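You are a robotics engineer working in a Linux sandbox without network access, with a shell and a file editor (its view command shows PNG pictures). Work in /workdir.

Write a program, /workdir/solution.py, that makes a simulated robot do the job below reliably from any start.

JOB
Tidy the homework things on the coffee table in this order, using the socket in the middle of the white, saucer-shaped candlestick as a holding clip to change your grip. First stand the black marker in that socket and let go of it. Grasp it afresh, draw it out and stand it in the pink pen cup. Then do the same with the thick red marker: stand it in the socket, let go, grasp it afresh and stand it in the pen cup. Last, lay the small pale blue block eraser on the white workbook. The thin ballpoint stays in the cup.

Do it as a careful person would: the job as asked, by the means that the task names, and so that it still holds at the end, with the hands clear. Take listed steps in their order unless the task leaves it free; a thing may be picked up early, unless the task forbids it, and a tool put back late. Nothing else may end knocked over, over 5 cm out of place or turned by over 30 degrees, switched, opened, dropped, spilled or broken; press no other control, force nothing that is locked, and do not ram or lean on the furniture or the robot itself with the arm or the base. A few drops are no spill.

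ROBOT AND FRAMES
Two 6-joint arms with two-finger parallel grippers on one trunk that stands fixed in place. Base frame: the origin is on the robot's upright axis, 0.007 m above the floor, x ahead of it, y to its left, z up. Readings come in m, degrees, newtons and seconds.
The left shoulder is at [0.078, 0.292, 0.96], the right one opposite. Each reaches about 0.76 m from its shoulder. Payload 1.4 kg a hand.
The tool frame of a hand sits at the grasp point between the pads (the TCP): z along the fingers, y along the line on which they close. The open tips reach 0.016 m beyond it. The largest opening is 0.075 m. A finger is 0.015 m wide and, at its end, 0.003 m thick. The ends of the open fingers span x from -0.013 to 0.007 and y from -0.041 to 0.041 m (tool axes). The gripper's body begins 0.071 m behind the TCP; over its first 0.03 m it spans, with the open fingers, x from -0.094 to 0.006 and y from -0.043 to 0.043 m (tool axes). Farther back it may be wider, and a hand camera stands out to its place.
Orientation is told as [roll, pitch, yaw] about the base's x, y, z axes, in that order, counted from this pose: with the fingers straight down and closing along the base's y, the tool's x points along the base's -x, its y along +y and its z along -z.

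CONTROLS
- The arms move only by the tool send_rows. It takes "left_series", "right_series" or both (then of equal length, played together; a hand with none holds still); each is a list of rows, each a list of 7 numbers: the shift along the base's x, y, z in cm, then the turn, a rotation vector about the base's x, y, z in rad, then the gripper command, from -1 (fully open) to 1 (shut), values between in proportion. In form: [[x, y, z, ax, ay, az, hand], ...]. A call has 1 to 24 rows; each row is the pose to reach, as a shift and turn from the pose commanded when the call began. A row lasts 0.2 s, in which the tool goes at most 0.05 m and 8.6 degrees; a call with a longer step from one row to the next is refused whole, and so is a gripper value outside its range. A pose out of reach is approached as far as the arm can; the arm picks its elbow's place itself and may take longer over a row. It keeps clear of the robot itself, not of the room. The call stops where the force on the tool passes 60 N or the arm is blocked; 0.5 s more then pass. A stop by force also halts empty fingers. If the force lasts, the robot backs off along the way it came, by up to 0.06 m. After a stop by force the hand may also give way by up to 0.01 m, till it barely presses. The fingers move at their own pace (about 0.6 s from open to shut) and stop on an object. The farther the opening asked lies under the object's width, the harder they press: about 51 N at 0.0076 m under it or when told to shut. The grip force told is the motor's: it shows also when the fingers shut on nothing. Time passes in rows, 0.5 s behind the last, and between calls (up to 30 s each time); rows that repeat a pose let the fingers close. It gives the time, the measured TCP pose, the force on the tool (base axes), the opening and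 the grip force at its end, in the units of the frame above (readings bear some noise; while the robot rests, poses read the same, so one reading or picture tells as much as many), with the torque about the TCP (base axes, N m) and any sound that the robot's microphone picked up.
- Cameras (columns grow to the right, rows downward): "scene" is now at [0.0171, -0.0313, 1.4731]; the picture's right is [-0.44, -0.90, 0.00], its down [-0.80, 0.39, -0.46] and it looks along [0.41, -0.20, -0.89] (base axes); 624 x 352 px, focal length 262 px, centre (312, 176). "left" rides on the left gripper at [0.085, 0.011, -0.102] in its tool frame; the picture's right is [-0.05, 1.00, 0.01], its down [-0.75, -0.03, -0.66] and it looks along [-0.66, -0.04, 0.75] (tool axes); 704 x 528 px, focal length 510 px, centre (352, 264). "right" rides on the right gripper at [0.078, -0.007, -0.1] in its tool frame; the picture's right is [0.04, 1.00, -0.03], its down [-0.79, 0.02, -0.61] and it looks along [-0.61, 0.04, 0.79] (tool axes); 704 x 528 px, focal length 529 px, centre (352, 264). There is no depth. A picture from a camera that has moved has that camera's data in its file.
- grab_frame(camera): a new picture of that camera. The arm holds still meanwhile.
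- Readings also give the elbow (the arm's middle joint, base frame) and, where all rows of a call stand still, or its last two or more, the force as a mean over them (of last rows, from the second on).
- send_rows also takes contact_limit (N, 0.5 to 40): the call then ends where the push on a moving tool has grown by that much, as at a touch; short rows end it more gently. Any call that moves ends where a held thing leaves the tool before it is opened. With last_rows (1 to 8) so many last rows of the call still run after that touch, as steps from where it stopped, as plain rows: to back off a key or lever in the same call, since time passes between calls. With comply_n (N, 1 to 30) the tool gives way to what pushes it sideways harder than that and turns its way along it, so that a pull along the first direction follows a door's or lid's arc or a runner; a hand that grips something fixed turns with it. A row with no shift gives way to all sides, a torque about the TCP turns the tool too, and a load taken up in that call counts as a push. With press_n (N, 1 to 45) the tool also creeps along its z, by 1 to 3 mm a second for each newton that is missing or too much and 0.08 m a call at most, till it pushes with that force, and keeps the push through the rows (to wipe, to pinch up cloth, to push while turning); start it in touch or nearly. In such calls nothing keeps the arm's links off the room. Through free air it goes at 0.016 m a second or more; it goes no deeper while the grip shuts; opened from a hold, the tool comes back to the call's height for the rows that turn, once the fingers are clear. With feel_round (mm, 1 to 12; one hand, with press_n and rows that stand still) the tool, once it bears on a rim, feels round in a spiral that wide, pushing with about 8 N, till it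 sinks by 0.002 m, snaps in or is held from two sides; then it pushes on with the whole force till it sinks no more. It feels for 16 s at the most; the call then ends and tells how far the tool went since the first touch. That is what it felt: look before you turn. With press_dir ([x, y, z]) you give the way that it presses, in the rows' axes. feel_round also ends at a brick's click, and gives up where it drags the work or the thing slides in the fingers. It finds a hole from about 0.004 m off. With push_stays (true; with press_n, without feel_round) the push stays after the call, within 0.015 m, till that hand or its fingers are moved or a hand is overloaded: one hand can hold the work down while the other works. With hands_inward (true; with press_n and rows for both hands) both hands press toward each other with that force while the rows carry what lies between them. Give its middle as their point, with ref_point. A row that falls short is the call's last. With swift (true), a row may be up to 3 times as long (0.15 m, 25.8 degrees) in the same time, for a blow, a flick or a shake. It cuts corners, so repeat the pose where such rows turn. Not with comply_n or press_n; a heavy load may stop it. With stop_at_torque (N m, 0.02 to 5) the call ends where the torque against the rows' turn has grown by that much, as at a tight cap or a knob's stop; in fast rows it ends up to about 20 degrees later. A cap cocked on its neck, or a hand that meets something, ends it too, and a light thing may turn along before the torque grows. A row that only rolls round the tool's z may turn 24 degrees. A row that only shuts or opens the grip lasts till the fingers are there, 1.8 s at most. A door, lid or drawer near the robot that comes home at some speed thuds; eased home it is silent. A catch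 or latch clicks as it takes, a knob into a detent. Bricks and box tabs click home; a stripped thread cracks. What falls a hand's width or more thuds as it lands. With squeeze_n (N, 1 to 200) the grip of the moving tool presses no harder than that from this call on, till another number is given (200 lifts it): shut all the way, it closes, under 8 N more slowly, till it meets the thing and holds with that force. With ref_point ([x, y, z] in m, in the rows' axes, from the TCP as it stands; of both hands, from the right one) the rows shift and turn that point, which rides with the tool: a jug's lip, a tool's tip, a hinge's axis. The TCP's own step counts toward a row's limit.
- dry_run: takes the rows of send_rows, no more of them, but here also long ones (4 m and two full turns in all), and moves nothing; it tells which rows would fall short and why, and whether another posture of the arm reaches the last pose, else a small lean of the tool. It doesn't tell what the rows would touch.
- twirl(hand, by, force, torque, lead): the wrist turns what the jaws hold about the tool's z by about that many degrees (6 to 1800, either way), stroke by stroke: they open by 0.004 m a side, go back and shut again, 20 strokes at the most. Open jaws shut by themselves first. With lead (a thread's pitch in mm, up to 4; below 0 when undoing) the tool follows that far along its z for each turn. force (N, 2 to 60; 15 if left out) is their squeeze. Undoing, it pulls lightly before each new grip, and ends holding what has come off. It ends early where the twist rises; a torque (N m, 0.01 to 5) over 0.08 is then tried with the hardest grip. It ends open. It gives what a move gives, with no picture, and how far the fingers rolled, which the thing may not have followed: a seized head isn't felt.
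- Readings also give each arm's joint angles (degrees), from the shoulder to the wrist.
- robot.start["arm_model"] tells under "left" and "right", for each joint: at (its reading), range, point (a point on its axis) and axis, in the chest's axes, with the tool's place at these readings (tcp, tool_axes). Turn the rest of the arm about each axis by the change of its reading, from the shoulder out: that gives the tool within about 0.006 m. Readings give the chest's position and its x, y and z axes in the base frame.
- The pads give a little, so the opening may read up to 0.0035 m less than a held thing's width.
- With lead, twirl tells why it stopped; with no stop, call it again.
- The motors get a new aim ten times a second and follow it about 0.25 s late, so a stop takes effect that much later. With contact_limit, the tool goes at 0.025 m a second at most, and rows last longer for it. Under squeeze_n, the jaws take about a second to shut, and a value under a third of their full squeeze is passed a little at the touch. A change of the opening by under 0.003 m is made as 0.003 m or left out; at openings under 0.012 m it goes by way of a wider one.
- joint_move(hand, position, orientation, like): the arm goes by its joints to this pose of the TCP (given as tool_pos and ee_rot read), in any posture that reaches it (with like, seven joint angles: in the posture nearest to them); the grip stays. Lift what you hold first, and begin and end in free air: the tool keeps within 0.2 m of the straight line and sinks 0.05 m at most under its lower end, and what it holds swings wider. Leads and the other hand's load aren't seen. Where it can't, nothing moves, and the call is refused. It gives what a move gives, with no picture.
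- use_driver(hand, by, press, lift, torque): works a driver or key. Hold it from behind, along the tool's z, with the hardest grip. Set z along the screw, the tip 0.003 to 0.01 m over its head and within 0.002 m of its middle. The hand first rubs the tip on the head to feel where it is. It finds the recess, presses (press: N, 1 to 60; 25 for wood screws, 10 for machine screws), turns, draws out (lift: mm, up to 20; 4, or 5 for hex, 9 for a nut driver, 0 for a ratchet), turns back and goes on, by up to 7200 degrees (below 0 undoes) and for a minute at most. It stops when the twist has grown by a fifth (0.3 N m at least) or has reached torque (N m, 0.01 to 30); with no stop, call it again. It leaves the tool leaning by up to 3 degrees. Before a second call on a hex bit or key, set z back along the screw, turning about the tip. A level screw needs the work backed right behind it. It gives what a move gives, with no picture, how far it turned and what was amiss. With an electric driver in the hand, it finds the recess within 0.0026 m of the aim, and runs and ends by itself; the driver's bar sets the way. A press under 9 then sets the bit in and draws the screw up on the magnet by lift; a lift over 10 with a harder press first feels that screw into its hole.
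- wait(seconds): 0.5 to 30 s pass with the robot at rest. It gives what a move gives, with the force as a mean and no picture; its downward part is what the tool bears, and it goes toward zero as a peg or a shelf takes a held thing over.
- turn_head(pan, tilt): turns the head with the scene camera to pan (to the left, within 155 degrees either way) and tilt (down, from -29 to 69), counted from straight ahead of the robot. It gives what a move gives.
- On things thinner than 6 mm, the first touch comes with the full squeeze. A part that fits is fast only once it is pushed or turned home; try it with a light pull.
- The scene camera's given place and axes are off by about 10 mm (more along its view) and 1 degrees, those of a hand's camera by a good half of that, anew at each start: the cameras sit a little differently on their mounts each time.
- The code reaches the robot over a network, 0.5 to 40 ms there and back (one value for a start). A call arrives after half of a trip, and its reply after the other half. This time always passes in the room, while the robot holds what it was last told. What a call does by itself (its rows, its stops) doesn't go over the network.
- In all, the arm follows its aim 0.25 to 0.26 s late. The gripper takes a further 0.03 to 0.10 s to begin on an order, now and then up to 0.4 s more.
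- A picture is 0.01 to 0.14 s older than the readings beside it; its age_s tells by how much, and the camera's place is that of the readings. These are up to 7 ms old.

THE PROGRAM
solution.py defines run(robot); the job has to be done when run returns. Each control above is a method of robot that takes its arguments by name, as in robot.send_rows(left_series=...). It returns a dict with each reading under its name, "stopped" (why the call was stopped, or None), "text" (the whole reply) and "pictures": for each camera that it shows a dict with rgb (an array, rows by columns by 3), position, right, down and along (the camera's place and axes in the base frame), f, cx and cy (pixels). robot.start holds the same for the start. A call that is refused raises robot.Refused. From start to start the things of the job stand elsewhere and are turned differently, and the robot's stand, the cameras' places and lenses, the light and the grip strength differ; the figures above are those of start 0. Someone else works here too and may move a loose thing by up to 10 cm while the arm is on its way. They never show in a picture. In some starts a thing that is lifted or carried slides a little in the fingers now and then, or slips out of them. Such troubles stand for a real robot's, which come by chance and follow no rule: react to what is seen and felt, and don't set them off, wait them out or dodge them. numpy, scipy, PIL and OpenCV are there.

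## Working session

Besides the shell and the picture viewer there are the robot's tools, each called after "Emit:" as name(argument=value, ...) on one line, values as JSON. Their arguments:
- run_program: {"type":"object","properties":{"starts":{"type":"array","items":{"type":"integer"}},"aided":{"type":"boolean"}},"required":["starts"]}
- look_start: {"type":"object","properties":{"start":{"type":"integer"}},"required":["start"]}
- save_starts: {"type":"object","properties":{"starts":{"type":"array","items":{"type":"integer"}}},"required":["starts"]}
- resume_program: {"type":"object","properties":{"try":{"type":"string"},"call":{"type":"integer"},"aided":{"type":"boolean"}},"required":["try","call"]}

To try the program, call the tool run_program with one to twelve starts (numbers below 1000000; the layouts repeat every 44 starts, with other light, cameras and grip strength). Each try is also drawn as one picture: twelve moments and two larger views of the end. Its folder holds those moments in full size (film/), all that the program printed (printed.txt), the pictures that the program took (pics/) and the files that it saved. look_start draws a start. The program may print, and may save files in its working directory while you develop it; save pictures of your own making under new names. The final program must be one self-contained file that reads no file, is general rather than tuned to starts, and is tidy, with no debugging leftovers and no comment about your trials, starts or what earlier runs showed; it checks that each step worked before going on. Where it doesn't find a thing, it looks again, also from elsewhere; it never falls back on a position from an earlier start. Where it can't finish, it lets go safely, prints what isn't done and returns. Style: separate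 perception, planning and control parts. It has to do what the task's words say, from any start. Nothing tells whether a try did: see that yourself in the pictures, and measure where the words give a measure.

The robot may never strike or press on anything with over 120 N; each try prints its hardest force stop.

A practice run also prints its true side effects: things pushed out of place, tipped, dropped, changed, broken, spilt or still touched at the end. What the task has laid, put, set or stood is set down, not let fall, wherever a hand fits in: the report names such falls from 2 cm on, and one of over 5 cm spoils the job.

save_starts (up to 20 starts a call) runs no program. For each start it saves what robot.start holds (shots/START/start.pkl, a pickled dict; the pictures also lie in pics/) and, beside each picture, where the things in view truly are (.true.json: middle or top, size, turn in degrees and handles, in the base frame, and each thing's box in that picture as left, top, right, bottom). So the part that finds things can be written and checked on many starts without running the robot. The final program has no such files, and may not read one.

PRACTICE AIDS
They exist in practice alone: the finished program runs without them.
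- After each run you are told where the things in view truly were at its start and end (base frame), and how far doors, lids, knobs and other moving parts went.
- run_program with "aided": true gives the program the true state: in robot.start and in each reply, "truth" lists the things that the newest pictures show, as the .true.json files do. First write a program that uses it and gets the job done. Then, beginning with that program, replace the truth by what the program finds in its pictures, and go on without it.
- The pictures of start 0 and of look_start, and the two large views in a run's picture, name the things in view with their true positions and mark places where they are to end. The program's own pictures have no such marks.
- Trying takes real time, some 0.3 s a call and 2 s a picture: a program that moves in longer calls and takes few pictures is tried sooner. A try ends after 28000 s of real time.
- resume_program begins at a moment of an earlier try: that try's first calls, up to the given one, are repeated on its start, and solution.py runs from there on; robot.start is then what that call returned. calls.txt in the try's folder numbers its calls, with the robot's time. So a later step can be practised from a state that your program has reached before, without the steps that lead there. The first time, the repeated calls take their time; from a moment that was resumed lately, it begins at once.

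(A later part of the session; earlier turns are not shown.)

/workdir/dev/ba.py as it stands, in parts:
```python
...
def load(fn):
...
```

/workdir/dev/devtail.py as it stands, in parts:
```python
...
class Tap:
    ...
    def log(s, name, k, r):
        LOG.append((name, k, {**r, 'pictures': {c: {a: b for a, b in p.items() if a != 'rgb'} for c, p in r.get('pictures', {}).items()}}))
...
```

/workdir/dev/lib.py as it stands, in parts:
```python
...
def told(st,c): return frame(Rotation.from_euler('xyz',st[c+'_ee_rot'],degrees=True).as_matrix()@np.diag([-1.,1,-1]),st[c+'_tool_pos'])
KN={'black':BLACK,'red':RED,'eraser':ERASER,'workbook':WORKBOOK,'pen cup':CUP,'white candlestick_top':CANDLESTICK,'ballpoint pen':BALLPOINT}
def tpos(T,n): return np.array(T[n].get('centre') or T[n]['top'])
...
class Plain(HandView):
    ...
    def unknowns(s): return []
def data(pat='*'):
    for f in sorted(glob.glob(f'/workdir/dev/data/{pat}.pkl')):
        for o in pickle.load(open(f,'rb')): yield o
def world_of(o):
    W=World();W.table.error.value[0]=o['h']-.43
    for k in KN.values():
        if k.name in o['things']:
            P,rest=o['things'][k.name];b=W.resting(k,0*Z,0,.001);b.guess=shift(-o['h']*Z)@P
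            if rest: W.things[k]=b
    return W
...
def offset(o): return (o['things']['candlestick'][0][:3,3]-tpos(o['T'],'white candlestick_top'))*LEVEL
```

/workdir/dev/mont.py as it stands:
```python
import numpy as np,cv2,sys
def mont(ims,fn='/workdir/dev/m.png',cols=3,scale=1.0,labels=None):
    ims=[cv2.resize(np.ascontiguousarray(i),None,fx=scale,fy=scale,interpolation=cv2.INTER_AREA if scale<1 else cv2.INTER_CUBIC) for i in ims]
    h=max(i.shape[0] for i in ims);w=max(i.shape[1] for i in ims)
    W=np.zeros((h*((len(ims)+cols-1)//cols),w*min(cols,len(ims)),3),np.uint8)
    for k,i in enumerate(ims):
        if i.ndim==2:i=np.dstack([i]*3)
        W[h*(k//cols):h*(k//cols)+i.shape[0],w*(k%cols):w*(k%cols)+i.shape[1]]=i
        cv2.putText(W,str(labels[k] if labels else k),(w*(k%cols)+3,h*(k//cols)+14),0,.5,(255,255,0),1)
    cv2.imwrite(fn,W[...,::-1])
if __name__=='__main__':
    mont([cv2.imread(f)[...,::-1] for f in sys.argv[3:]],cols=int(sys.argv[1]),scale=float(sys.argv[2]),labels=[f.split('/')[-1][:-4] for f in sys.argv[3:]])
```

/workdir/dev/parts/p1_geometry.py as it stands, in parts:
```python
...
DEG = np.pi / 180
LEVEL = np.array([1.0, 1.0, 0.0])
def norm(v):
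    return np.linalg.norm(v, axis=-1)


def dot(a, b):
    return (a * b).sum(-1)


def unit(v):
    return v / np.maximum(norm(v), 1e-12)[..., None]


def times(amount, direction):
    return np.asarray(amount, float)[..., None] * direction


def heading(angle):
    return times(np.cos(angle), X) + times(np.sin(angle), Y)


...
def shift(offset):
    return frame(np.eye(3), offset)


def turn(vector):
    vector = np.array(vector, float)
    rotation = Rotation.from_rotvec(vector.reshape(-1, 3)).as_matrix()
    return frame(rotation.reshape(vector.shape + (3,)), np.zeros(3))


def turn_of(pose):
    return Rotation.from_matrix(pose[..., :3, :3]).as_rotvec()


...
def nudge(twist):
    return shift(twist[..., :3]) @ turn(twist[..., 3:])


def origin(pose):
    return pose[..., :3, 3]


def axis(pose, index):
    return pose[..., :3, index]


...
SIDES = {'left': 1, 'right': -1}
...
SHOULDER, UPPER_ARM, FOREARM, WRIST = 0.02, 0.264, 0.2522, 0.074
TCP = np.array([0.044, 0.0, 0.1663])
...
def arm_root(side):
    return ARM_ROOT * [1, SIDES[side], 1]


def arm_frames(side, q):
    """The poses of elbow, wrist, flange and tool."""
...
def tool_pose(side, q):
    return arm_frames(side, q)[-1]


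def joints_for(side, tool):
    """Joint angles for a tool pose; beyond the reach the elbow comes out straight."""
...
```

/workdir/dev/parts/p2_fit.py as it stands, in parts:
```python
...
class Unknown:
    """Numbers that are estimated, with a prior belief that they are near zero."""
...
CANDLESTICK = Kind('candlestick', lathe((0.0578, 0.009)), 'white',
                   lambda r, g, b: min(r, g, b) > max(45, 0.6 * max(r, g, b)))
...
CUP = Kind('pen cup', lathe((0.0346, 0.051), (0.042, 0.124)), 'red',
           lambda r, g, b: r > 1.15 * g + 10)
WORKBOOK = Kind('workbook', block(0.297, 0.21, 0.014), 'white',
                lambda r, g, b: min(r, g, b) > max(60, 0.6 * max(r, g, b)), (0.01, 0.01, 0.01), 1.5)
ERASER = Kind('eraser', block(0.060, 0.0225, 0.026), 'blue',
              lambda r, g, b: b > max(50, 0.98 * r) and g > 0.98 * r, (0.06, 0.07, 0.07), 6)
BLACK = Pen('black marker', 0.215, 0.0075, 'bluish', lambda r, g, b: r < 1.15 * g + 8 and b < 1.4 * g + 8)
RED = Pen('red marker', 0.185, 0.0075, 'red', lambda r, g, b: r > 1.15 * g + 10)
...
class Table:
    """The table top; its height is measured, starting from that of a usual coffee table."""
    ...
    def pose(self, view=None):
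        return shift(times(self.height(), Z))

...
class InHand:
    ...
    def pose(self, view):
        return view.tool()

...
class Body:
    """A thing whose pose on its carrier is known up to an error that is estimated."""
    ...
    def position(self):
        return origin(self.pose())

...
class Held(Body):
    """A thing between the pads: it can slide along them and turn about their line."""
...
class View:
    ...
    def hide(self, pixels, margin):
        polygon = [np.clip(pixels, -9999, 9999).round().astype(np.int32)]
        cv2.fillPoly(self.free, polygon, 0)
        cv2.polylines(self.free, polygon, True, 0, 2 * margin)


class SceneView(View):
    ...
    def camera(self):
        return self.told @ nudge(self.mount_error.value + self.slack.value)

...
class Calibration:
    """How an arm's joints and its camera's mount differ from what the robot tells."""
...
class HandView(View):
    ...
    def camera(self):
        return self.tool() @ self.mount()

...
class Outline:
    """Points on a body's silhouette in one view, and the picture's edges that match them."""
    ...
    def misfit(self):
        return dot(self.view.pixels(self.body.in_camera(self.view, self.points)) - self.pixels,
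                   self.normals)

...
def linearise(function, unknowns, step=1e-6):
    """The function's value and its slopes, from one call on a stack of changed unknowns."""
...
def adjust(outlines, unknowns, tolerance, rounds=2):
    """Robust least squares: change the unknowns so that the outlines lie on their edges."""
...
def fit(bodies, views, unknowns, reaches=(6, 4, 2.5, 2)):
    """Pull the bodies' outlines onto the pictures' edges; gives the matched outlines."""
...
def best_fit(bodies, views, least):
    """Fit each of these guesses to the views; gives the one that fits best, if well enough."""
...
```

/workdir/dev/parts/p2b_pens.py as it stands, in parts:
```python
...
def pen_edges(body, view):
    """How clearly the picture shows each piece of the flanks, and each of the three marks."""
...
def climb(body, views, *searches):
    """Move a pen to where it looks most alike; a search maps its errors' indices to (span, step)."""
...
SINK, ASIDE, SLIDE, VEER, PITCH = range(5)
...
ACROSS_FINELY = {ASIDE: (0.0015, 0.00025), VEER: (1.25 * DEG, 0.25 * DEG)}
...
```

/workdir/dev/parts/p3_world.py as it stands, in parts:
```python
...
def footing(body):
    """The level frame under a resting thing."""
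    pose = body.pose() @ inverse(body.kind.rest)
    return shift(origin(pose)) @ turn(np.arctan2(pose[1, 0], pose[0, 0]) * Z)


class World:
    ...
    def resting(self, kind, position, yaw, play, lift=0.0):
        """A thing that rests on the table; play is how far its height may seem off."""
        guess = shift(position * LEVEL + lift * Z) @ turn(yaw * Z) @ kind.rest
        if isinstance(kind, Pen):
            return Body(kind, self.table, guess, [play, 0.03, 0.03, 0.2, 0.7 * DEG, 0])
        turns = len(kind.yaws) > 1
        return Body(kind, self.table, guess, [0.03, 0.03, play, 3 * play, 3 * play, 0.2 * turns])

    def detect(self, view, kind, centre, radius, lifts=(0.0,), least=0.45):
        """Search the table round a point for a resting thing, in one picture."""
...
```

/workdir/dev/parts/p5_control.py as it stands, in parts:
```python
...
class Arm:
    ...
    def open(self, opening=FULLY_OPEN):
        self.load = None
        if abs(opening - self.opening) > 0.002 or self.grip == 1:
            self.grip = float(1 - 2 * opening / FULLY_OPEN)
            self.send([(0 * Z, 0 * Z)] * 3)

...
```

```bash
cd /workdir/dev; export OMP_NUM_THREADS=1; cat > t_e2.py <<'E'
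from lib import *
for run in ('012_start16','012_start2','012_start4','012_start5','012_start23'):
  for n,pen in (('black',BLACK),('red',RED)):
    A=[];B=[];G=[];last=None
    for o in data(run):
        t=o['T'].get(n)
        if o.get('cal') or not t or pen.name not in o['things']: continue
        P=o['things'][pen.name][0]
        if last is not None and norm(origin(P)-last)<.0007: continue
        last=origin(P);e=(origin(P)-t['centre']-offset(o))*1e3
        if t['tilt']<30 and norm(e)<12: G.append((o['i'],e.round(1).tolist()))
        if t['tilt']==90 and norm(e)<15: A.append(np.c_[np.eye(3),axis(P,2)]);B.append(e)
    if len(A)>1:
        x=np.linalg.lstsq(np.vstack(A),np.hstack(B),rcond=.05)[0];print(run,n,len(A),'offset,along',x,'res',(np.array(B)-np.array(A)@x).std(0),'standing',G)
E
python t_e2.py
```

```text
012_start16 black 29 offset,along [-2.4  4.3 -2.2 -0.3] res [2.  1.4 0.8] standing [(432, [0.9, 2.2, -5.3]), (434, [-0.5, 0.8, -3.3]), (436, [-0.1, 1.7, -3.3]), (477, [-0.5, 0.4, -1.3]), (750, [0.6, -0.9, 0.0]), (782, [3.9, 4.2, 0.4]), (784, [3.5, -4.3, -1.0]), (786, [1.1, -4.2, -0.3]), (788, [1.5, -2.5, 1.2]), (808, [0.4, -2.6, -2.6]), (812, [0.8, -2.6, -2.0])]
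012_start16 red 20 offset,along [-3.3  3.6 -1.8 -0.1] res [3.1 1.8 1. ] standing [(724, [-1.7, -0.2, -5.8]), (726, [1.2, 1.0, -2.7]), (728, [0.7, -0.5, -2.7])]
012_start2 black 32 offset,along [-0.4  4.5 -1.7  8.9] res [3.  1.5 1.1] standing []
012_start2 red 3 offset,along [-0.7  4.  -2.8  0.8] res [3.6 5.8 1.8] standing []
012_start4 black 4 offset,along [-5.1  4.3  0.2  2.7] res [2.  1.6 1.3] standing []
012_start4 red 13 offset,along [-4.4  6.1  0.3 -2.7] res [6.  4.  0.7] standing [(308, [0.3, 1.6, -1.6]), (310, [3.4, -2.0, 2.4]), (316, [1.6, 1.1, 1.2]), (357, [2.2, -8.3, 0.4]), (359, [-3.2, -0.6, -1.9]), (363, [-3.6, -1.1, -2.3]), (365, [-4.2, -2.3, -1.9])]
012_start5 black 2 offset,along [ 0.  -0.  -3.7 -0. ] res [0.7 0.5 0. ] standing [(97, [0.1, 0.4, -10.3]), (99, [1.0, -0.0, -1.4]), (101, [1.0, 0.6, -1.4]), (141, [2.3, -4.8, -1.5]), (233, [5.0, -1.1, -1.8]), (235, [6.2, -2.5, -1.8]), (238, [6.5, -2.2, -2.5])]
012_start5 red 3 offset,along [-1.6 -0.  -3.4  1.6] res [1.6 1.8 0.1] standing [(191, [1.0, -1.9, -7.2]), (193, [0.7, 3.2, -0.8]), (195, [1.7, -0.2, -1.0]), (233, [4.7, 9.0, -2.6]), (235, [1.6, 2.4, -3.0]), (238, [1.9, 2.8, -3.7])]
012_start23 black 2 offset,along [-0.9  0.6 -1.9  0.9] res [0.2 0.3 1. ] standing [(81, [5.3, -4.8, -0.5]), (83, [1.0, -0.0, -1.6]), (122, [10.9, 3.8, -0.5]), (124, [1.1, 0.2, 0.6]), (235, [2.0, 0.6, 0.1]), (245, [1.8, 0.3, -1.7]), (276, [0.2, 1.7, -3.0]), (278, [-0.6, 3.1, -2.5])]
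012_start23 red 6 offset,along [-1.8 -1.5 -1.   1.8] res [1.3 1.6 0.7] standing [(220, [-2.4, -0.9, -5.2]), (222, [2.6, 0.2, -2.0]), (224, [3.5, -0.4, -2.4])]
```

```bash
cd /workdir/dev; export OMP_NUM_THREADS=1; cat > t_e3.py <<'E'
from lib import *
import re
for run in ('012_start16','012_start2','012_start4','012_start5','012_start23','012_start0'):
    L=open(f'/workdir/runs/{run}/trace.txt').read().split('\n');D={o['i']:o for o in data(run)};out=[]
    for a,b in zip(L,L[1:]):
        if 'track_pen' in a and 'touch_down' in b:
            o=D[int(a.split()[0])];n='black' if 'black' in a else 'red';pen=KN[n];v=Plain(o);d=float(b.split()[-1])
            P=shift(-d*Z)@o['things'][pen.name][0];B=Body(pen,Table(),shift(-.43*Z)@P,[.1]*6)
            climb(B,[v],ACROSS_FINELY,{SLIDE:(.02,.0003)},ACROSS_FINELY,{SLIDE:(.02,.0003)})
            e=(origin(B.pose())-o['T'][n]['centre']-offset(o))*1e3
            print(run[9:],o['i'],o['side'][0],n,'touch %.1f slide %.1f'%(d*1e3,B.error.value[2]*1e3),pen_edges(B,v)[1],'err',e,'along %.1f'%dot(e,axis(P,2)),'slant %.0f'%np.degrees(np.arccos(-dot(axis(o['tool'],2),axis(P,2)))))
E
python t_e3.py
```

```text
16 51 r black touch -2.5 slide 0.5 [0.5 nan nan] err [-5.8  5.1 -0.2] along 5.9 slant 56
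16 80 r black touch -5.8 slide 1.4 [0.1 0.7 nan] err [-5.2  5.7  3.1] along 4.5 slant 55
16 107 r black touch -3.1 slide 5.6 [0.1 0.7 nan] err [-0.7  0.9  1.4] along -0.9 slant 56
16 134 r black touch -6.0 slide 14.0 [0.6 0.2 nan] err [-14.5  -2.    3.3] along 13.3 slant 56
16 161 r black touch -2.0 slide 2.3 [0.1 0.6 nan] err [0.  3.1 1.3] along -3.1 slant 55
16 189 r black touch -1.3 slide 1.1 [0.4 nan nan] err [-6.3  5.3 -0.4] along 6.7 slant 55
16 218 r black touch -3.1 slide 8.0 [0.4 nan nan] err [-8.5  5.3  0.4] along 8.1 slant 55
16 246 r black touch -1.7 slide -1.0 [0.5 nan nan] err [-2.4  5.  -1. ] along -0.2 slant 55
16 275 r black touch -5.8 slide 5.0 [0.1 0.6 nan] err [-5.1  4.6  3.1] along 4.5 slant 56
16 301 r black touch -4.5 slide 4.4 [0.2 0.7 nan] err [-4.3  4.6  1.8] along 3.3 slant 55
16 328 r black touch -5.4 slide -11.8 [0.2 nan nan] err [9.9 7.6 2.7] along -11.2 slant 56
16 358 r black touch -2.9 slide 8.9 [0.5 nan nan] err [-9.8  5.2  3.2] along 10.4 slant 55
16 390 l black touch -0.7 slide -5.2 [0.1 0.7 nan] err [ 1.2  1.9 -2. ] along -0.8 slant 62
16 484 r red touch -1.0 slide -2.8 [0.8 0.8 nan] err [-5.6  5.3 -1.5] along 4.3 slant 70
16 513 r red touch -2.2 slide 0.8 [0.8 0.5 nan] err [-3.7  4.6 -0.3] along 5.9 slant 56
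16 542 r red touch -0.3 slide -0.4 [0.8 0.8 nan] err [-2.5  6.1 -0.2] along 2.5 slant 55
16 572 r red touch -1.3 slide 0.2 [0.8 nan nan] err [-4.9  5.3 -1.2] along 6.2 slant 55
16 601 r red touch -5.3 slide 5.9 [0.7 nan nan] err [-9.1  5.1  2.8] along 8.5 slant 56
16 628 r red touch -4.5 slide 9.2 [0.8 nan nan] err [-9.7  7.6  3. ] along 11.3 slant 55
16 655 r red touch -2.8 slide -1.3 [0.8 0.6 nan] err [-2.9  5.   0.3] along 4.8 slant 55
16 684 l red touch -3.6 slide 6.2 [0.6 0.6 nan] err [-8.9  3.2  2.1] along 9.2 slant 51
2 56 r black touch 1.1 slide 0.2 [0.7 nan nan] err [-12.6   6.9  -3.2] along 13.0 slant 71
2 87 r black touch 0.5 slide -1.0 [0.6 nan nan] err [-9.4  6.9 -2.6] along 9.9 slant 70
2 117 r black touch -2.7 slide 0.2 [0.1 0.4 nan] err [-11.9   4.9   0.6] along 11.8 slant 56
2 142 r black touch 0.3 slide -1.6 [0.4 0.6 nan] err [-4.6 -0.5 -2.4] along 4.5 slant 55
2 172 r black touch 0.3 slide 4.7 [0.5 nan nan] err [-15.7   6.   -2.4] along 15.8 slant 70
2 202 r black touch -3.5 slide 4.1 [0.4 0.2 nan] err [-15.9   7.5   1.4] along 17.0 slant 55
2 226 r black touch -2.6 slide 6.5 [0.3 0.3 nan] err [-11.1  -0.6   1.5] along 10.9 slant 55
2 253 r black touch 0.7 slide 16.7 [0.6 nan nan] err [-24.2  11.7   1.2] along 26.8 slant 55
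2 282 r black touch -3.0 slide 6.2 [0.3 0.5 nan] err [-9.5 -1.2  0.9] along 9.3 slant 55
2 309 r black touch 0.4 slide 2.3 [0.7 nan nan] err [-13.3   7.5  -2.5] along 14.7 slant 70
2 339 r black touch 0.5 slide -4.6 [0.5 0.6 nan] err [-7.4  5.1 -2.6] along 8.4 slant 70
2 370 r black touch -3.5 slide 1.4 [0.1 0.6 nan] err [-13.    6.4   1.4] along 13.4 slant 55
2 397 r black touch -3.3 slide 5.0 [0.4 0.5 nan] err [-9.8 -0.9  1.2] along 9.5 slant 55
2 424 r black touch -0.4 slide 0.5 [0.5 0.5 nan] err [-13.3   7.2  -1.7] along 14.9 slant 55
2 457 r black touch 0.3 slide -1.0 [0.5 0.6 nan] err [-4.6  1.3 -2.4] along 3.9 slant 55
2 486 r black touch -3.4 slide 3.5 [0.1 0.5 nan] err [-14.2   6.8   1.3] along 14.6 slant 56
2 503 r black touch 3.6 slide -2.5 [0.6 nan nan] err [-9.7  4.3 -2.7] along 9.9 slant 70
2 535 r black touch -3.2 slide 14.6 [0.7 0.  nan] err [-25.1   6.9   1.1] along 25.4 slant 55
2 563 r black touch -3.1 slide 5.3 [0.3 0.6 nan] err [-8.3 -1.3  1. ] along 8.2 slant 55
4 53 r black touch 1.9 slide 6.8 [0.5 nan nan] err [-16.7   4.2  -2.5] along 16.6 slant 55
4 85 l black touch -1.2 slide 5.9 [nan 0.7 0.7] err [-2.9 -2.1  0.6] along 2.4 slant 118
4 161 r red touch 3.1 slide -1.9 [0.9 nan nan] err [-8.6  4.6 -3.3] along 8.5 slant 86
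4 196 r red touch 2.5 slide -1.6 [nan 0.8 0.3] err [-6.5  3.7 -2.7] along 4.6 slant 125
4 229 l red touch -0.7 slide -3.1 [0.9 nan nan] err [-2.1  1.3  0.5] along 1.5 slant 62
5 51 l black touch -2.2 slide -2.2 [0.4 0.3 nan] err [ 3.  -1.3 -1.5] along -2.9 slant 62
5 145 l red touch -2.6 slide -2.2 [0.8 0.8 nan] err [-2.1 -2.1 -0.7] along 2.2 slant 63
23 35 r black touch -2.6 slide 3.8 [0.3 0.4 nan] err [-5.8 -0.2 -0.3] along 5.8 slant 62
23 128 r red touch -1.8 slide 5.9 [0.8 nan nan] err [-10.3  -1.9   1.4] along 10.3 slant 56
0 50 r black touch -2.0 slide 0.5 [0.3 0.4 nan] err [-0.4  1.6  3.9] along 0.4 slant 55
0 88 l black touch 0.6 slide -0.1 [nan 0.8 0.5] err [ 4.1  1.2 -0.7] along 0.5 slant 130
```

```bash
cd /workdir/dev; export OMP_NUM_THREADS=1; cat > ba4.py <<'E'
"""collect matched outlines of all visible things in all hand views -> ba/RUN.pkl"""
from lib import *
os.makedirs('ba',exist_ok=True)
for run in sys.argv[1:]:
    L=pickle.load(open(f'/workdir/runs/{run}/log.pkl','rb'));out=[]
    for o in data(run):
        v=Plain(o);W=world_of(o);S=[]
        if o['load']:
            k={k.name:k for k in KN.values()}[o['load'][0]];v.hide(Outline(Held(k,o['load'][1]),v).pixels,4)
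        for n in ('white candlestick_top','pen cup','workbook','eraser'):
            k=KN[n]
            if k not in W.things or n not in o['T'] or Outline(W.things[k],v).visible.mean()<(.4 if k is WORKBOOK else .7): continue
            if norm((W.things[k].position()-tpos(o['T'],n))*LEVEL)>.03 or W.things[k].position()[2]>o['h']+.008: continue
            d=origin(v.camera())-W.things[k].position()
            if unit(d)[2]<.25: continue
            b=W.resting(k,W.things[k].position(),turn_of(footing(W.things[k]))[2],.005)
            if k is ERASER: k.size.value=np.array(o['T'][n]['size'])[[1,0,2]]/[.06,.0225,.026]-1
            b=best_fit([b],[v],.62) or W.detect(v,k,W.things[k].position(),.02,least=.55)
            if not b: continue
            ol,=fit([b],[v],[b.error],(2.5,2));S.append((n,o['T'][n],footing(b),ol.points,ol.pixels,ol.normals,ol.weights))
        out.append(dict(o,pic=L[o['i']][2]['pictures'][o['side']],S=S))
    pickle.dump(out,open(f'ba/{run}.pkl','wb'));print(run,len(out),sum(len(o['S']) for o in out))
E
python ba4.py 012_start16 012_start4 012_start5 & python ba4.py 012_start2 012_start23 012_start0; wait
```

```text
012_start2 60 60
012_start23 57 76
012_start0 109 129
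012_start16 106 121
012_start4 76 88
012_start5 53 80
```

```bash
cd /workdir/dev; export OMP_NUM_THREADS=1; cat > ba5.py <<'E'
from lib import *
def torques(side,q):
    el,wr,fl,tool=arm_frames(side,q);az=np.asarray(q)[...,0];ah=heading(az)
    g=origin(tool@shift([-.035,0,-.10]));f=origin(fl);w=origin(wr);e=origin(el);s=arm_root(side)+.02*ah
    tp=dot(g-w,ah)+.4*dot(f-w,ah);te=dot(g-e,ah)+.4*dot(f-e,ah)+.7*dot(w-e,ah);ts=dot(g-s,ah)+.4*dot(f-s,ah)+.7*dot(w-s,ah)+1.2*dot(e-s,ah)
    ty=dot(np.cross(g-f,-Z),-axis(fl,0));tr_=dot(np.cross(g-f,-Z),axis(tool,2))
    return np.stack([0*tp,ts/1.2,te/.5,tp/.17,ty/.066,tr_/.009],-1)
class HV(HandView):
    def __init__(s,o,c):
        super().__init__(dict(o['pic'],rgb=np.zeros((6,6,3),np.uint8)),c,o['q'],o['opening']);s.tq=torques(c.side,o['q']);s.slack=Unknown(*[SL*DEG]*6);s.o=o
    def tool(s):
        c=s.calibration
        return tool_pose(c.side,s.joints+c.joint_error.value+s.slack.value+c.sag.value*s.tq+c.play.value*np.tanh(s.tq/.08)+c.gain.value*(s.joints-Q0)+c.lag.value*s.o['dir'])
Q0=np.array([0,60,70,30,0,0])*DEG
def load(run):
    D=pickle.load(open(f'ba/{run}.pkl','rb'));L=pickle.load(open(f'/workdir/runs/{run}/log.pkl','rb'))
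    for side in SIDES:
        d=np.zeros(6);last=None;R={}
        for i,(n,k,r) in enumerate(L):
            if side+'_tool_pos' in r:
                q=joints_for(side,told(r,side))
                if last is not None: d=np.clip(d+(q-last)/(.3*DEG),-1,1)
                last=q
            R[i]=d
        for o in D:
            if o['side']==side: o['dir']=R[o['i']]
    return D
def solve(D,sag=0,play=0,gain=0,lag=0,sl=.18):
    global SL;SL=sl
    C={s:Calibration(s) for s in SIDES}
    for c in C.values(): c.sag=Unknown(*[sag*DEG]*6);c.play=Unknown(*[play*DEG]*6);c.gain=Unknown(*[gain]*6);c.lag=Unknown(*[lag*DEG]*6)
    tab=Table();tab.error=Unknown(.0004);B={};O=[];V=[];h=D[-1]['T']['coffee table']['foot_top_z'][1]
    for k in (CANDLESTICK,CUP,WORKBOOK): k.size.value=k.size.value*0;k.size.sigma=k.size.sigma*0+.02
    for o in D:
        v=HV(o,C[o['side']]);V.append(v)
        for n,t,F,pts,pix,nor,w in o['S']:
            k=KN[n];p=np.array(t.get('centre') or t['top']);y=np.radians(t['yaw']-90*(k is ERASER)) if len(k.yaws)>1 else 0;key=(n,tuple(p))
            if key not in B: B[key]=Body(k,tab,shift(p*LEVEL+(h-.43)*Z)@turn(y*Z),[.0006,.0006,.0003,0,0,.4*DEG*(len(k.yaws)>1)])
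            if len(k.yaws)>1 and dot(heading(y),axis(F,0))<0: pts=pts*[-1,-1,1]
            ol=Outline.__new__(Outline);ol.body,ol.view,ol.points,ol.pixels,ol.normals,ol.weights=B[key],v,pts,pix,nor,w*(1 if k is CANDLESTICK else .4);O.append(ol)
    U=list(dict.fromkeys(u for s in O for u in s.unknowns()))
    adjust(O,U,1000,3);adjust(O,U,4,3)
    cost=sum((.2*o.weights*np.minimum(o.misfit()**2,4)).sum() for o in O);pr=sum(((u.value/u.sigma)**2).sum() for u in U)
    return C,[v for v in V if v.o['S']],cost,pr,O
HV.unknowns=lambda s:[s.calibration.joint_error,s.calibration.mount_error,s.slack,s.calibration.sag,s.calibration.play,s.calibration.gain,s.calibration.lag]
if __name__=='__main__':
  for run in sys.argv[1:]:
    D=load(run);print(run)
    for name,kw in (('plain',{}),('sag',dict(sag=2)),('play',dict(play=1)),('gain',dict(gain=.02)),('lag',dict(lag=.5)),('all',dict(sag=2,play=1,gain=.02,lag=.5))):
        C,V,cost,pr,O=solve(D,**kw);print(f'  {name:5s} cost {cost:.0f} prior {pr:.0f} size',CANDLESTICK.size.value*100,CUP.size.value*100,WORKBOOK.size.value*100)
        for s,c in C.items():
            if name in('plain','all') and c.joint_error.value.any(): print('     ',s[0],c.joint_error.value/DEG,c.mount_error.value[:3]*1e3,*(['sag',c.sag.value/DEG,'play',c.play.value/DEG,'gain',c.gain.value*100,'lag',c.lag.value/DEG] if name=='all' else []))
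E
python ba5.py 012_start16 012_start4 012_start5 > o0 & python ba5.py 012_start2 012_start23 012_start0 >o1; wait; cat o0 o1
```

```text
012_start16
  plain cost 292 prior 162 size [0.4 0.7] [2.  0.9] [-0.7 -0.3 -0.7]
      l [ 0.1 -0.4  2.6 -5.3 -1.4  1.3] [-3.1  5.3 -7.4]
      r [-0.3 -0.1  1.5 -2.9  1.   0.3] [ 2.3  4.3 -6.3]
  sag   cost 278 prior 160 size [0.4 0.6] [2.  0.9] [-0.8 -0.4 -0.6]
  play  cost 290 prior 158 size [0.5 0.6] [2. 1.] [-0.7 -0.3 -0.7]
  gain  cost 272 prior 142 size [0.5 0.8] [2. 1.] [-0.7 -0.4 -0.3]
  lag   cost 273 prior 124 size [0.4 0.9] [2.  1.1] [-0.7 -0.3 -0.9]
  all   cost 239 prior 96 size [0.5 1. ] [2.1 1.1] [-0.6 -0.3  0. ]
      l [ 0.3  0.7  1.8 -5.9 -1.4  1.4] [-2.3  4.2 -7.7] sag [ 0.  -2.3  1.7  0.3  1.3  0.5] play [ 0.   0.4  0.4 -0.2 -0.  -0.1] gain [ 1.1  1.8 -0.2 -0.4  2.  -0.2] lag [-0.2 -0.1 -0.1 -0.  -0.1 -0.1]
      r [-0.3  0.5  1.3 -3.3  1.   0.3] [ 2.4  3.7 -6.1] sag [ 0.  -1.3  0.5  0.2  0.2  0.4] play [ 0.   0.3  0.3  0.1  0.1 -0.1] gain [ 0.1  0.3 -1.1 -0.   0.3 -0. ] lag [-0.1 -0.1 -0.1 -0.1  0.  -0.1]
012_start4
  plain cost 252 prior 212 size [1.3 0.2] [ 2.7 -0.3] [-0.1 -0.1 -0.5]
      l [-0.5  0.3  0.2 -1.8  1.1 -2.2] [-9.3 -4.4  7.6]
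      r [ 0.1  1.8 -4.5  5.9 -4.   0.3] [-1.4  1.3 -5.9]
  sag   cost 240 prior 183 size [ 1.2 -0.1] [ 2.7 -0.3] [-0.2 -0.2 -0.4]
  play  cost 245 prior 174 size [ 1.3 -0. ] [ 2.8 -0.4] [-0.1 -0.1 -0.4]
  gain  cost 236 prior 135 size [1.1 0.2] [ 2.4 -0.4] [-0.4 -0.3 -0.6]
  lag   cost 241 prior 176 size [1.2 0.3] [ 2.6 -0.3] [-0.1 -0.1 -0.5]
  all   cost 211 prior 87 size [0.9 0.1] [ 2.4 -0.4] [-0.2 -0.1 -0.4]
      l [-0.3  0.8  0.5 -2.5  0.9 -2.2] [-9.8 -4.9  8.8] sag [ 0.  -1.6  0.3  1.3  0.5 -0. ] play [0.  0.5 0.4 0.1 0.1 0. ] gain [ 0.7  0.5 -1.3  0.1 -0.  -0.3] lag [-0.1 -0.1  0.   0.   0.   0. ]
      r [ 1.1 -0.2 -4.   6.1 -4.1  0.4] [-0.6  4.8 -8.5] sag [ 0.   3.4 -1.1  0.7 -0.7 -1.1] play [ 0.  -0.1 -0.8  0.3  0.6  0.5] gain [-2.7 -1.8  1.  -1.2 -0.2  0.5] lag [-0.2 -0.2 -0.1  0.1 -0.   0.2]
012_start5
  plain cost 127 prior 93 size [0.9 1. ] [3.1 0.8] [-0.4 -0.3 -1.3]
      l [ 0.5 -0.3  1.2 -2.6 -1.1  1.1] [-8.  -1.6 -3.8]
      r [-0.2 -0.   1.1 -2.6 -0.4  0.3] [ -3.4  -5.  -10.8]
  sag   cost 123 prior 81 size [0.9 0.9] [3.  0.8] [-0.4 -0.4 -1.2]
  play  cost 123 prior 79 size [0.9 0.9] [3.1 0.8] [-0.5 -0.5 -1.1]
  gain  cost 123 prior 70 size [0.7 1. ] [2.8 0.8] [-0.7 -0.6 -0.8]
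  lag   cost 124 prior 73 size [0.8 1.1] [2.9 0.8] [-0.4 -0.4 -1.3]
  all   cost 109 prior 54 size [0.7 1. ] [2.9 0.7] [-0.7 -0.6 -0.6]
      l [ 0.5  0.3  1.3 -2.9 -1.1  1.1] [-8.1 -1.5 -3.6] sag [ 0.  -1.2  0.7  0.3  0.3  0.2] play [ 0.   0.2  0.1  0.2  0.1 -0.1] gain [ 0.1  0.7 -0.7 -0.2  0.5 -0.1] lag [-0.1 -0.1 -0.  -0.  -0.  -0. ]
      r [ 0.2 -0.1  1.2 -2.5 -0.6  0.6] [ -3.3  -4.3 -10.5] sag [ 0.   0.3 -0.6  0.1 -0.8 -0. ] play [ 0.  -0.1  0.2  0.2  0.4 -0.1] gain [-0.4 -0.8 -1.4 -0.5 -0.5  0. ] lag [-0.1  0.   0.   0.   0.1 -0. ]
012_start2
  plain cost 220 prior 161 size [ 1.2 -0.6] [2.8 0.5] [-0.4  0.2 -4.1]
      l [-0.6 -1.1  2.7 -4.2  1.3 -1.5] [-6.6  1.8 -6.5]
      r [-1.4  1.  -1.4  2.7  1.9 -1.2] [ 4.1 -4.  -7.1]
  sag   cost 199 prior 146 size [ 1.1 -0.4] [2.8 0.7] [-0.4  0.1 -4. ]
  play  cost 210 prior 152 size [ 1.2 -0.6] [2.9 0.7] [-0.4  0.1 -4.2]
  gain  cost 199 prior 115 size [ 1.  -0.1] [2.5 0.4] [-0.8 -0.1 -3.8]
  lag   cost 202 prior 149 size [ 1.2 -0.4] [2.7 0.5] [-0.5  0.1 -4.2]
  all   cost 175 prior 102 size [ 0.9 -0.2] [2.6 0.7] [-0.6 -0.1 -3.8]
      l [-0.6 -0.   2.2 -5.5  1.3 -1.5] [-5.1  1.1 -3.8] sag [ 0.  -1.8  1.9 -0.5 -1.  -0.2] play [ 0.  -0.   0.5  0.3  0.3  0.3] gain [ 0.3  1.3 -1.1 -0.8  0.1 -0.1] lag [-0.  -0.5 -0.2 -0.1 -0.1  0.3]
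      r [-0.9  0.2 -1.1  3.   1.7 -1.1] [ 3.9 -3.4 -8.6] sag [ 0.   1.4 -1.6  1.4 -0.4  0.1] play [ 0.   0.1 -0.2  0.2  0.3  0. ] gain [-1.3 -1.  -0.3  0.6  0.2  0.2] lag [-0.  -0.1 -0.1 -0.2  0.1 -0.1]
012_start23
  plain cost 149 prior 273 size [2.  1.8] [3.6 1.9] [ 0.7  0.6 -2.4]
      r [-1.  -0.8  0.6  0.7  0.6 -1.1] [-0.9 -4.4 12.9]
  sag   cost 133 prior 250 size [2.1 1.8] [3.7 2.1] [ 0.8  0.7 -2. ]
  play  cost 145 prior 256 size [2.  1.8] [3.7 2. ] [ 0.7  0.6 -2.4]
  gain  cost 143 prior 165 size [1.7 2.1] [3.3 1.9] [ 0.5  0.4 -1.5]
  lag   cost 145 prior 236 size [2.  1.9] [3.6 1.9] [ 0.6  0.5 -2.4]
  all   cost 122 prior 127 size [1.7 1.9] [3.3 1.8] [ 0.4  0.3 -1.4]
      r [-0.5 -1.2 -0.3  1.3  0.7 -1. ] [-1.1 -3.8 11. ] sag [ 0.   2.1 -0.7  1.3  0.7  0. ] play [ 0.  -0.7  0.2  0.1  0.1 -0. ] gain [-1.5 -0.2  0.9  0.8  1.7  0.4] lag [-0.2 -0.   0.1 -0.  -0.1 -0.1]
012_start0
  plain cost 214 prior 200 size [1.7 0.1] [3.5 1.5] [0.3 0.5 0.3]
      l [ 0.6 -0.7  0.7 -0.1 -0.1  0.4] [ -0.9   1.8 -11.6]
      r [ 0.1 -0.4  0.4 -0.9 -0.2 -3.9] [-0.9  2.1 -4.6]
  sag   cost 205 prior 164 size [ 1.6 -0. ] [3.4 1.4] [0.2 0.3 0.2]
  play  cost 210 prior 167 size [ 1.6 -0.1] [3.5 1.4] [0.2 0.3 0.3]
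  gain  cost 211 prior 125 size [1.3 0.4] [3.1 1.1] [0.1 0.2 0.4]
  lag   cost 202 prior 130 size [1.5 0.4] [3.3 1.3] [0.2 0.4 0.3]
  all   cost 198 prior 75 size [1.3 0.4] [3.  1.2] [0.1 0.2 0.2]
      l [ 0.3 -0.7 -0.2  0.1 -0.1  0.4] [ -0.7   2.9 -12.5] sag [ 0.   1.3 -0.   0.3  0.2 -0.5] play [ 0.  -0.4  0.1  0.1  0.1  0. ] gain [-1.1 -0.   0.5  0.   0.8  0.1] lag [-0.2 -0.  -0.   0.  -0.1 -0. ]
      r [ 0.4 -0.2  0.1 -0.7 -0.3 -3.7] [-1.4  2.7 -3.4] sag [ 0.   0.2  0.2  0.3 -0.   0.2] play [ 0.  -0.1  0.   0.  -0.1 -0. ] gain [-0.4  0.4  0.1 -0.2 -0.   0. ] lag [-0.1 -0.1 -0.  -0.   0.1 -0.1]
```

```bash
cd /workdir/dev; export OMP_NUM_THREADS=1; cat > ba6.py <<'E'
"""linearise once, then compare priors by evidence"""
from ba5 import *
import ba5
NAMES=dict(sag=6,play=6,gain=6,lag=6,quad=6,s3=6,c3=6,s6=6,c6=6,focal=1,k1=1,link=3,base=6)
def tool(s):
    c=s.calibration;P={k:u.value for k,u in c.P.items()};d=s.joints-Q0
    q=s.joints+c.joint_error.value+s.slack.value+P['sag']*s.tq+P['play']*np.tanh(s.tq/.08)+P['gain']*d+P['lag']*s.o['dir']+P['quad']*d*d+P['s3']*np.sin(3*d)+P['c3']*np.cos(3*d)+P['s6']*np.sin(6*d)+P['c6']*np.cos(6*d)
    el,wr,fl,t=arm_frames(c.side,q);l=P['link']
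    return shift(arm_root(c.side))@nudge(P['base'])@shift(-arm_root(c.side)+times(l[...,0],axis(el,2))+times(l[...,1],axis(wr,2))+times(l[...,2],axis(fl,2)))@t
def pixels(s,p):
    P=s.calibration.P;u=p[...,:2]/p[...,2:]
    return u*s.focal*(1+P['focal'].value[...,None]+P['k1'].value[...,None]*dot(u,u)[...,None])+s.centre
init=Calibration.__init__
def ci(c,side): init(c,side);c.P={k:Unknown(*[{'gain':.015,'lag':.002,'focal':.005}.get(k,0)]*n) for k,n in NAMES.items()}
Calibration.__init__=ci;HV.tool=tool;HV.pixels=pixels;HV.unknowns=lambda s:[s.calibration.joint_error,s.calibration.mount_error,s.slack,*s.calibration.P.values()]
if __name__=='__main__':
 for run in sys.argv[1:]:
    C,V,cost,pr,O=solve(load(run));U=list(dict.fromkeys(u for s in O for u in s.unknowns()));lab={}
    for c in C.values(): lab.update({u:k for k,u in c.P.items()})
    lab.update({v.slack:'slack' for v in V});lab.update({CANDLESTICK.size:'cs',CUP.size:'cup',WORKBOOK.size:'wb'})
    ends=np.cumsum([len(u.value) for u in U]);col={u:np.arange(e-len(u.value),e) for u,e in zip(U,ends)};x=np.concatenate([u.value for u in U]);H=np.zeros((len(x),)*2);g=0*x
    for o in O:
        m,S=linearise(o.misfit,o.unknowns());I=np.concatenate([col[u] for u in o.unknowns()]);w=.4*o.weights/(1+(m/2)**2)**2
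        H[np.ix_(I,I)]+=(S*w)@S.T;g[I]+=(S*w)@m
    pickle.dump((H,g,x,np.concatenate([u.sigma for u in U]),np.concatenate([[lab.get(u,'')]*len(u.value) for u in U]),np.concatenate([np.arange(len(u.value)) for u in U])),open(f'ba/{run}.lin','wb'))
E
python ba6.py 012_start16 012_start4 012_start5 & python ba6.py 012_start2 012_start23 012_start0; wait
cat > ba7.py <<'E'
import pickle,glob,numpy as np
from scipy.linalg import cho_factor,cho_solve
np.set_printoptions(precision=2,suppress=True,linewidth=200)
R=[pickle.load(open(f,'rb')) for f in sorted(glob.glob('ba/*.lin'))];D=np.pi/180
def ev(P,show=()):
    t=0
    for H,g,x,s,lab,idx in R:
        s=s.copy()
        for k,v in P.items(): s[lab==k]=max(v,1e-9)
        M=H*s*s[:,None]+np.eye(len(s));c=cho_factor(M);y=cho_solve(c,s*(H@x-g));d=y*s-x
        t+=2*g@d+d@H@d+y@y+2*np.log(np.diag(c[0])).sum()
        if show: print(*[(k,(y*s)[lab==k]*100) for k in show])
    return t
P=dict(slack=.18*D,sag=0,play=0,gain=0,lag=0,quad=0,s3=0,c3=0,s6=0,c6=0,focal=0,k1=0,link=0,base=0,wb=.002);best=e0=ev(P)
for it in range(2):
  for k in ('gain','lag','focal','k1','slack','sag','quad','play','s3','c3','s6','c6','link','base'):
    for v in ([0,.0005,.001,.002,.004,.008,.016,.03] if not P[k] else [0,P[k]*.5,P[k]*.7,P[k]*1.4]):
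        e=ev({**P,k:v})
        if e<best: best=e;b=v
        else: continue
        Q={**P,k:b}
    P=Q;print(k,P[k],round(best-e0),end='; ')
  print()
ev(P,('focal','k1','cs','cup','lag'))
E
python ba7.py
```

```text
gain 0.008 -270; lag 0.001 -357; focal 0 -357; k1 0.002 -358; slack 0.002199114857512855 -508; sag 0.016 -573; quad 0.001 -591; play 0.002 -595; s3 0.001 -598; c3 0.0005 -598; s6 0.0005 -600; c6 0 -600; link 0.002 -700; base 0.008 -1339; 
gain 0 -1432; lag 0.001 -1432; focal 0 -1432; k1 0.0014 -1433; slack 0.0010995574287564274 -1965; sag 0.008 -2004; quad 0 -2012; play 0.002 -2012; s3 0 -2024; c3 0 -2034; s6 0 -2041; c6 0 -2041; link 0.001 -2053; base 0.008 -2053; 
('focal', array([0., 0.])) ('k1', array([ 0.  , -0.03])) ('cs', array([0.79, 0.49])) ('cup', array([2.71, 1.  ])) ('lag', array([-0.27, -0.07, -0.01, -0.01, -0.01, -0.05, -0.23, -0.05,  0.  , -0.02,  0.01, -0.04]))
('focal', array([-0.,  0.])) ('k1', array([-0.03, -0.02])) ('cs', array([0.94, 0.62])) ('cup', array([2.57, 1.31])) ('lag', array([-0.24, -0.05, -0.03,  0.05, -0.05, -0.11, -0.22, -0.04, -0.  , -0.04, -0.01, -0.08]))
('focal', array([-0.,  0.])) ('k1', array([-0.01, -0.25])) ('cs', array([ 1.38, -1.21])) ('cup', array([2.94, 0.75])) ('lag', array([-0.14, -0.04,  0.05, -0.04, -0.07, -0.02, -0.09, -0.01, -0.06, -0.11,  0.05, -0.08]))
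('focal', array([0.])) ('k1', array([-0.05])) ('cs', array([0.79, 1.29])) ('cup', array([2.64, 1.1 ])) ('lag', array([-0.27, -0.06,  0.01, -0.03, -0.02, -0.01]))
('focal', array([ 0., -0.])) ('k1', array([-0.02,  0.01])) ('cs', array([ 1.23, -0.17])) ('cup', array([2.59, 0.03])) ('lag', array([-0.22, -0.06, -0.  , -0.01, -0.  , -0.01, -0.18, -0.07, -0.04,  0.04,  0.09, -0.08]))
('focal', array([0., 0.])) ('k1', array([-0.01, -0.04])) ('cs', array([0.68, 0.75])) ('cup', array([2.71, 1.18])) ('lag', array([-0.22, -0.07, -0.01, -0.05, -0.05, -0.08, -0.18, -0.04,  0.01, -0.02,  0.01, -0.04]))
```

```bash
cd /workdir/dev; export OMP_NUM_THREADS=1; python - <<'E'
s=open('ba6.py').read()
s=s.replace("NAMES=dict(sag=6,play=6,gain=6,lag=6,quad=6,s3=6,c3=6,s6=6,c6=6,focal=1,k1=1,link=3,base=6)","NAMES=dict(sag=6,play=6,gain=6,lag=6,focal=1,k1=1,**{a+str(i):3 for a in 'tr' for i in range(6)})")
a=s.index("    q=s.joints+c.joint");b=s.index("def pixels")
s=s[:a]+"""    q=np.moveaxis(s.joints+c.joint_error.value+s.slack.value+P['sag']*s.tq+P['play']*np.tanh(s.tq/.08)+P['gain']*d+P['lag']*s.o['dir'],-1,0)
    E=[shift(P[f't{i}'])@turn(P[f'r{i}']) for i in range(6)]
    return shift(arm_root(c.side))@E[0]@turn(times(q[0],Z))@shift(SHOULDER*X)@E[1]@turn(times(q[1],Y))@shift(UPPER_ARM*Z)@E[2]@turn(times(q[2],Y))@shift(FOREARM*Z)@E[3]@turn(times(q[3],Y))@shift(WRIST*Z)@E[4]@turn(times(q[4],-X))@E[5]@turn(times(q[5],Z))@shift(TCP)
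"""+s[b:]
s=s.replace("{'gain':.015,'lag':.002,'focal':.005}","{'t0':.008,'lag':.002,'r0':.01}")
open('ba6.py','w').write(s)
s=open('ba7.py').read()
s=s.replace("P=dict(slack=.18*D,sag=0,play=0,gain=0,lag=0,quad=0,s3=0,c3=0,s6=0,c6=0,focal=0,k1=0,link=0,base=0,wb=.002);best=e0=ev(P)","P=dict(slack=.001,sag=0,play=0,gain=0,lag=.001,focal=0,k1=0,wb=.002,**{a+str(i):.008*(i==0) for a in 'tr' for i in range(6)});best=e0=ev(P);Q=P")
s=s.replace("for k in ('gain','lag','focal','k1','slack','sag','quad','play','s3','c3','s6','c6','link','base'):","for k in list(P):").replace("ev(P,('focal','k1','cs','cup','lag'))","for k in ('t0','r0','sag','play'): ev(P,(k,))")
open('ba7.py','w').write(s)
E
python ba6.py 012_start16 012_start4 012_start5 & python ba6.py 012_start2 012_start23 012_start0; wait; python ba7.py
```

```text
slack 0.0014 -35; sag 0.008 -295; play 0.002 -330; gain 0 -330; lag 0.001 -330; focal 0.001 -330; k1 0.002 -330; wb 0 -333; t0 0.0056 -339; t1 0.0 -339; t2 0.0005 -339; t3 0.0 -339; t4 0.0 -339; t5 0.0 -339; r0 0.0112 -345; r1 0.0 -345; r2 0.0 -345; r3 0.0 -345; r4 0.0 -345; r5 0.0 -345; 
slack 0.0007 -599; sag 0.0056 -601; play 0.002 -601; gain 0 -601; lag 0.001 -601; focal 0.0014 -601; k1 0.002 -601; wb 0.001 -602; t0 0.0056 -602; t1 0.0 -602; t2 0.0005 -602; t3 0.0 -602; t4 0.0005 -602; t5 0.0005 -603; r0 0.0112 -603; r1 0.001 -604; r2 0.0 -604; r3 0.001 -611; r4 0.0005 -611; r5 0.0 -611; 
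('t0', array([ 0.4 ,  0.19, -0.14, -0.29,  0.44,  0.14]))
('t0', array([-1.67, -0.14,  0.04, -0.89, -0.11,  0.16]))
('t0', array([-1.51, -0.04, -0.09,  0.5 , -0.16, -0.29]))
('t0', array([ 0.49,  0.2 , -0.1 ]))
('t0', array([-0.78,  0.1 ,  0.07,  1.17,  0.21, -0.12]))
('t0', array([-0.79,  0.18, -0.06, -0.79,  0.19,  0.26]))
('r0', array([-0.39, -1.54,  0.  , -0.4 , -1.45, -0.06]))
('r0', array([ 0.37, -1.25,  0.34, -0.35, -1.25, -0.14]))
('r0', array([-0.3 , -2.41, -0.07, -0.27, -1.49, -0.38]))
('r0', array([-0.33, -1.86, -0.19]))
('r0', array([ 0.26, -0.21, -0.18,  0.11, -1.79,  0.52]))
('r0', array([-0.03, -1.62,  0.15, -0.51, -2.34, -0.04]))
('sag', array([ 0.  ,  0.28,  0.55,  0.92,  0.54, -0.19,  0.  ,  0.39,  0.38,  0.98,  0.49,  0.21]))
('sag', array([0.  , 0.4 , 0.24, 0.86, 0.36, 0.28, 0.  , 0.46, 0.44, 0.56, 0.75, 0.35]))
('sag', array([ 0.  ,  0.25,  0.42, -0.14,  0.35,  0.2 ,  0.  ,  0.37, -0.33,  0.71,  0.01,  0.38]))
('sag', array([0.  , 0.55, 0.39, 1.08, 0.38, 0.14]))
('sag', array([0.  , 0.32, 0.43, 1.19, 0.47, 0.13, 0.  , 0.35, 0.58, 0.55, 0.53, 0.27]))
('sag', array([0.  , 0.56, 0.28, 1.11, 0.47, 0.15, 0.  , 0.29, 0.42, 0.43, 0.2 , 0.1 ]))
('play', array([ 0.  ,  0.01,  0.26,  0.23,  0.13,  0.03,  0.  ,  0.  ,  0.  ,  0.16,  0.03, -0.04]))
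('play', array([ 0.  ,  0.  ,  0.  ,  0.05,  0.18, -0.01,  0.  ,  0.01, -0.  ,  0.11,  0.09, -0.01]))
('play', array([ 0.  ,  0.01,  0.02,  0.21,  0.22,  0.16,  0.  ,  0.01, -0.  ,  0.41,  0.48, -0.09]))
('play', array([ 0.  ,  0.01,  0.13,  0.17,  0.22, -0.  ]))
('play', array([ 0.  ,  0.  ,  0.02,  0.12,  0.23,  0.1 ,  0.  ,  0.02, -0.01,  0.46,  0.01, -0.18]))
('play', array([ 0.  ,  0.  ,  0.13,  0.09,  0.24, -0.07,  0.  ,  0.02, -0.  ,  0.25,  0.24, -0.07]))
```

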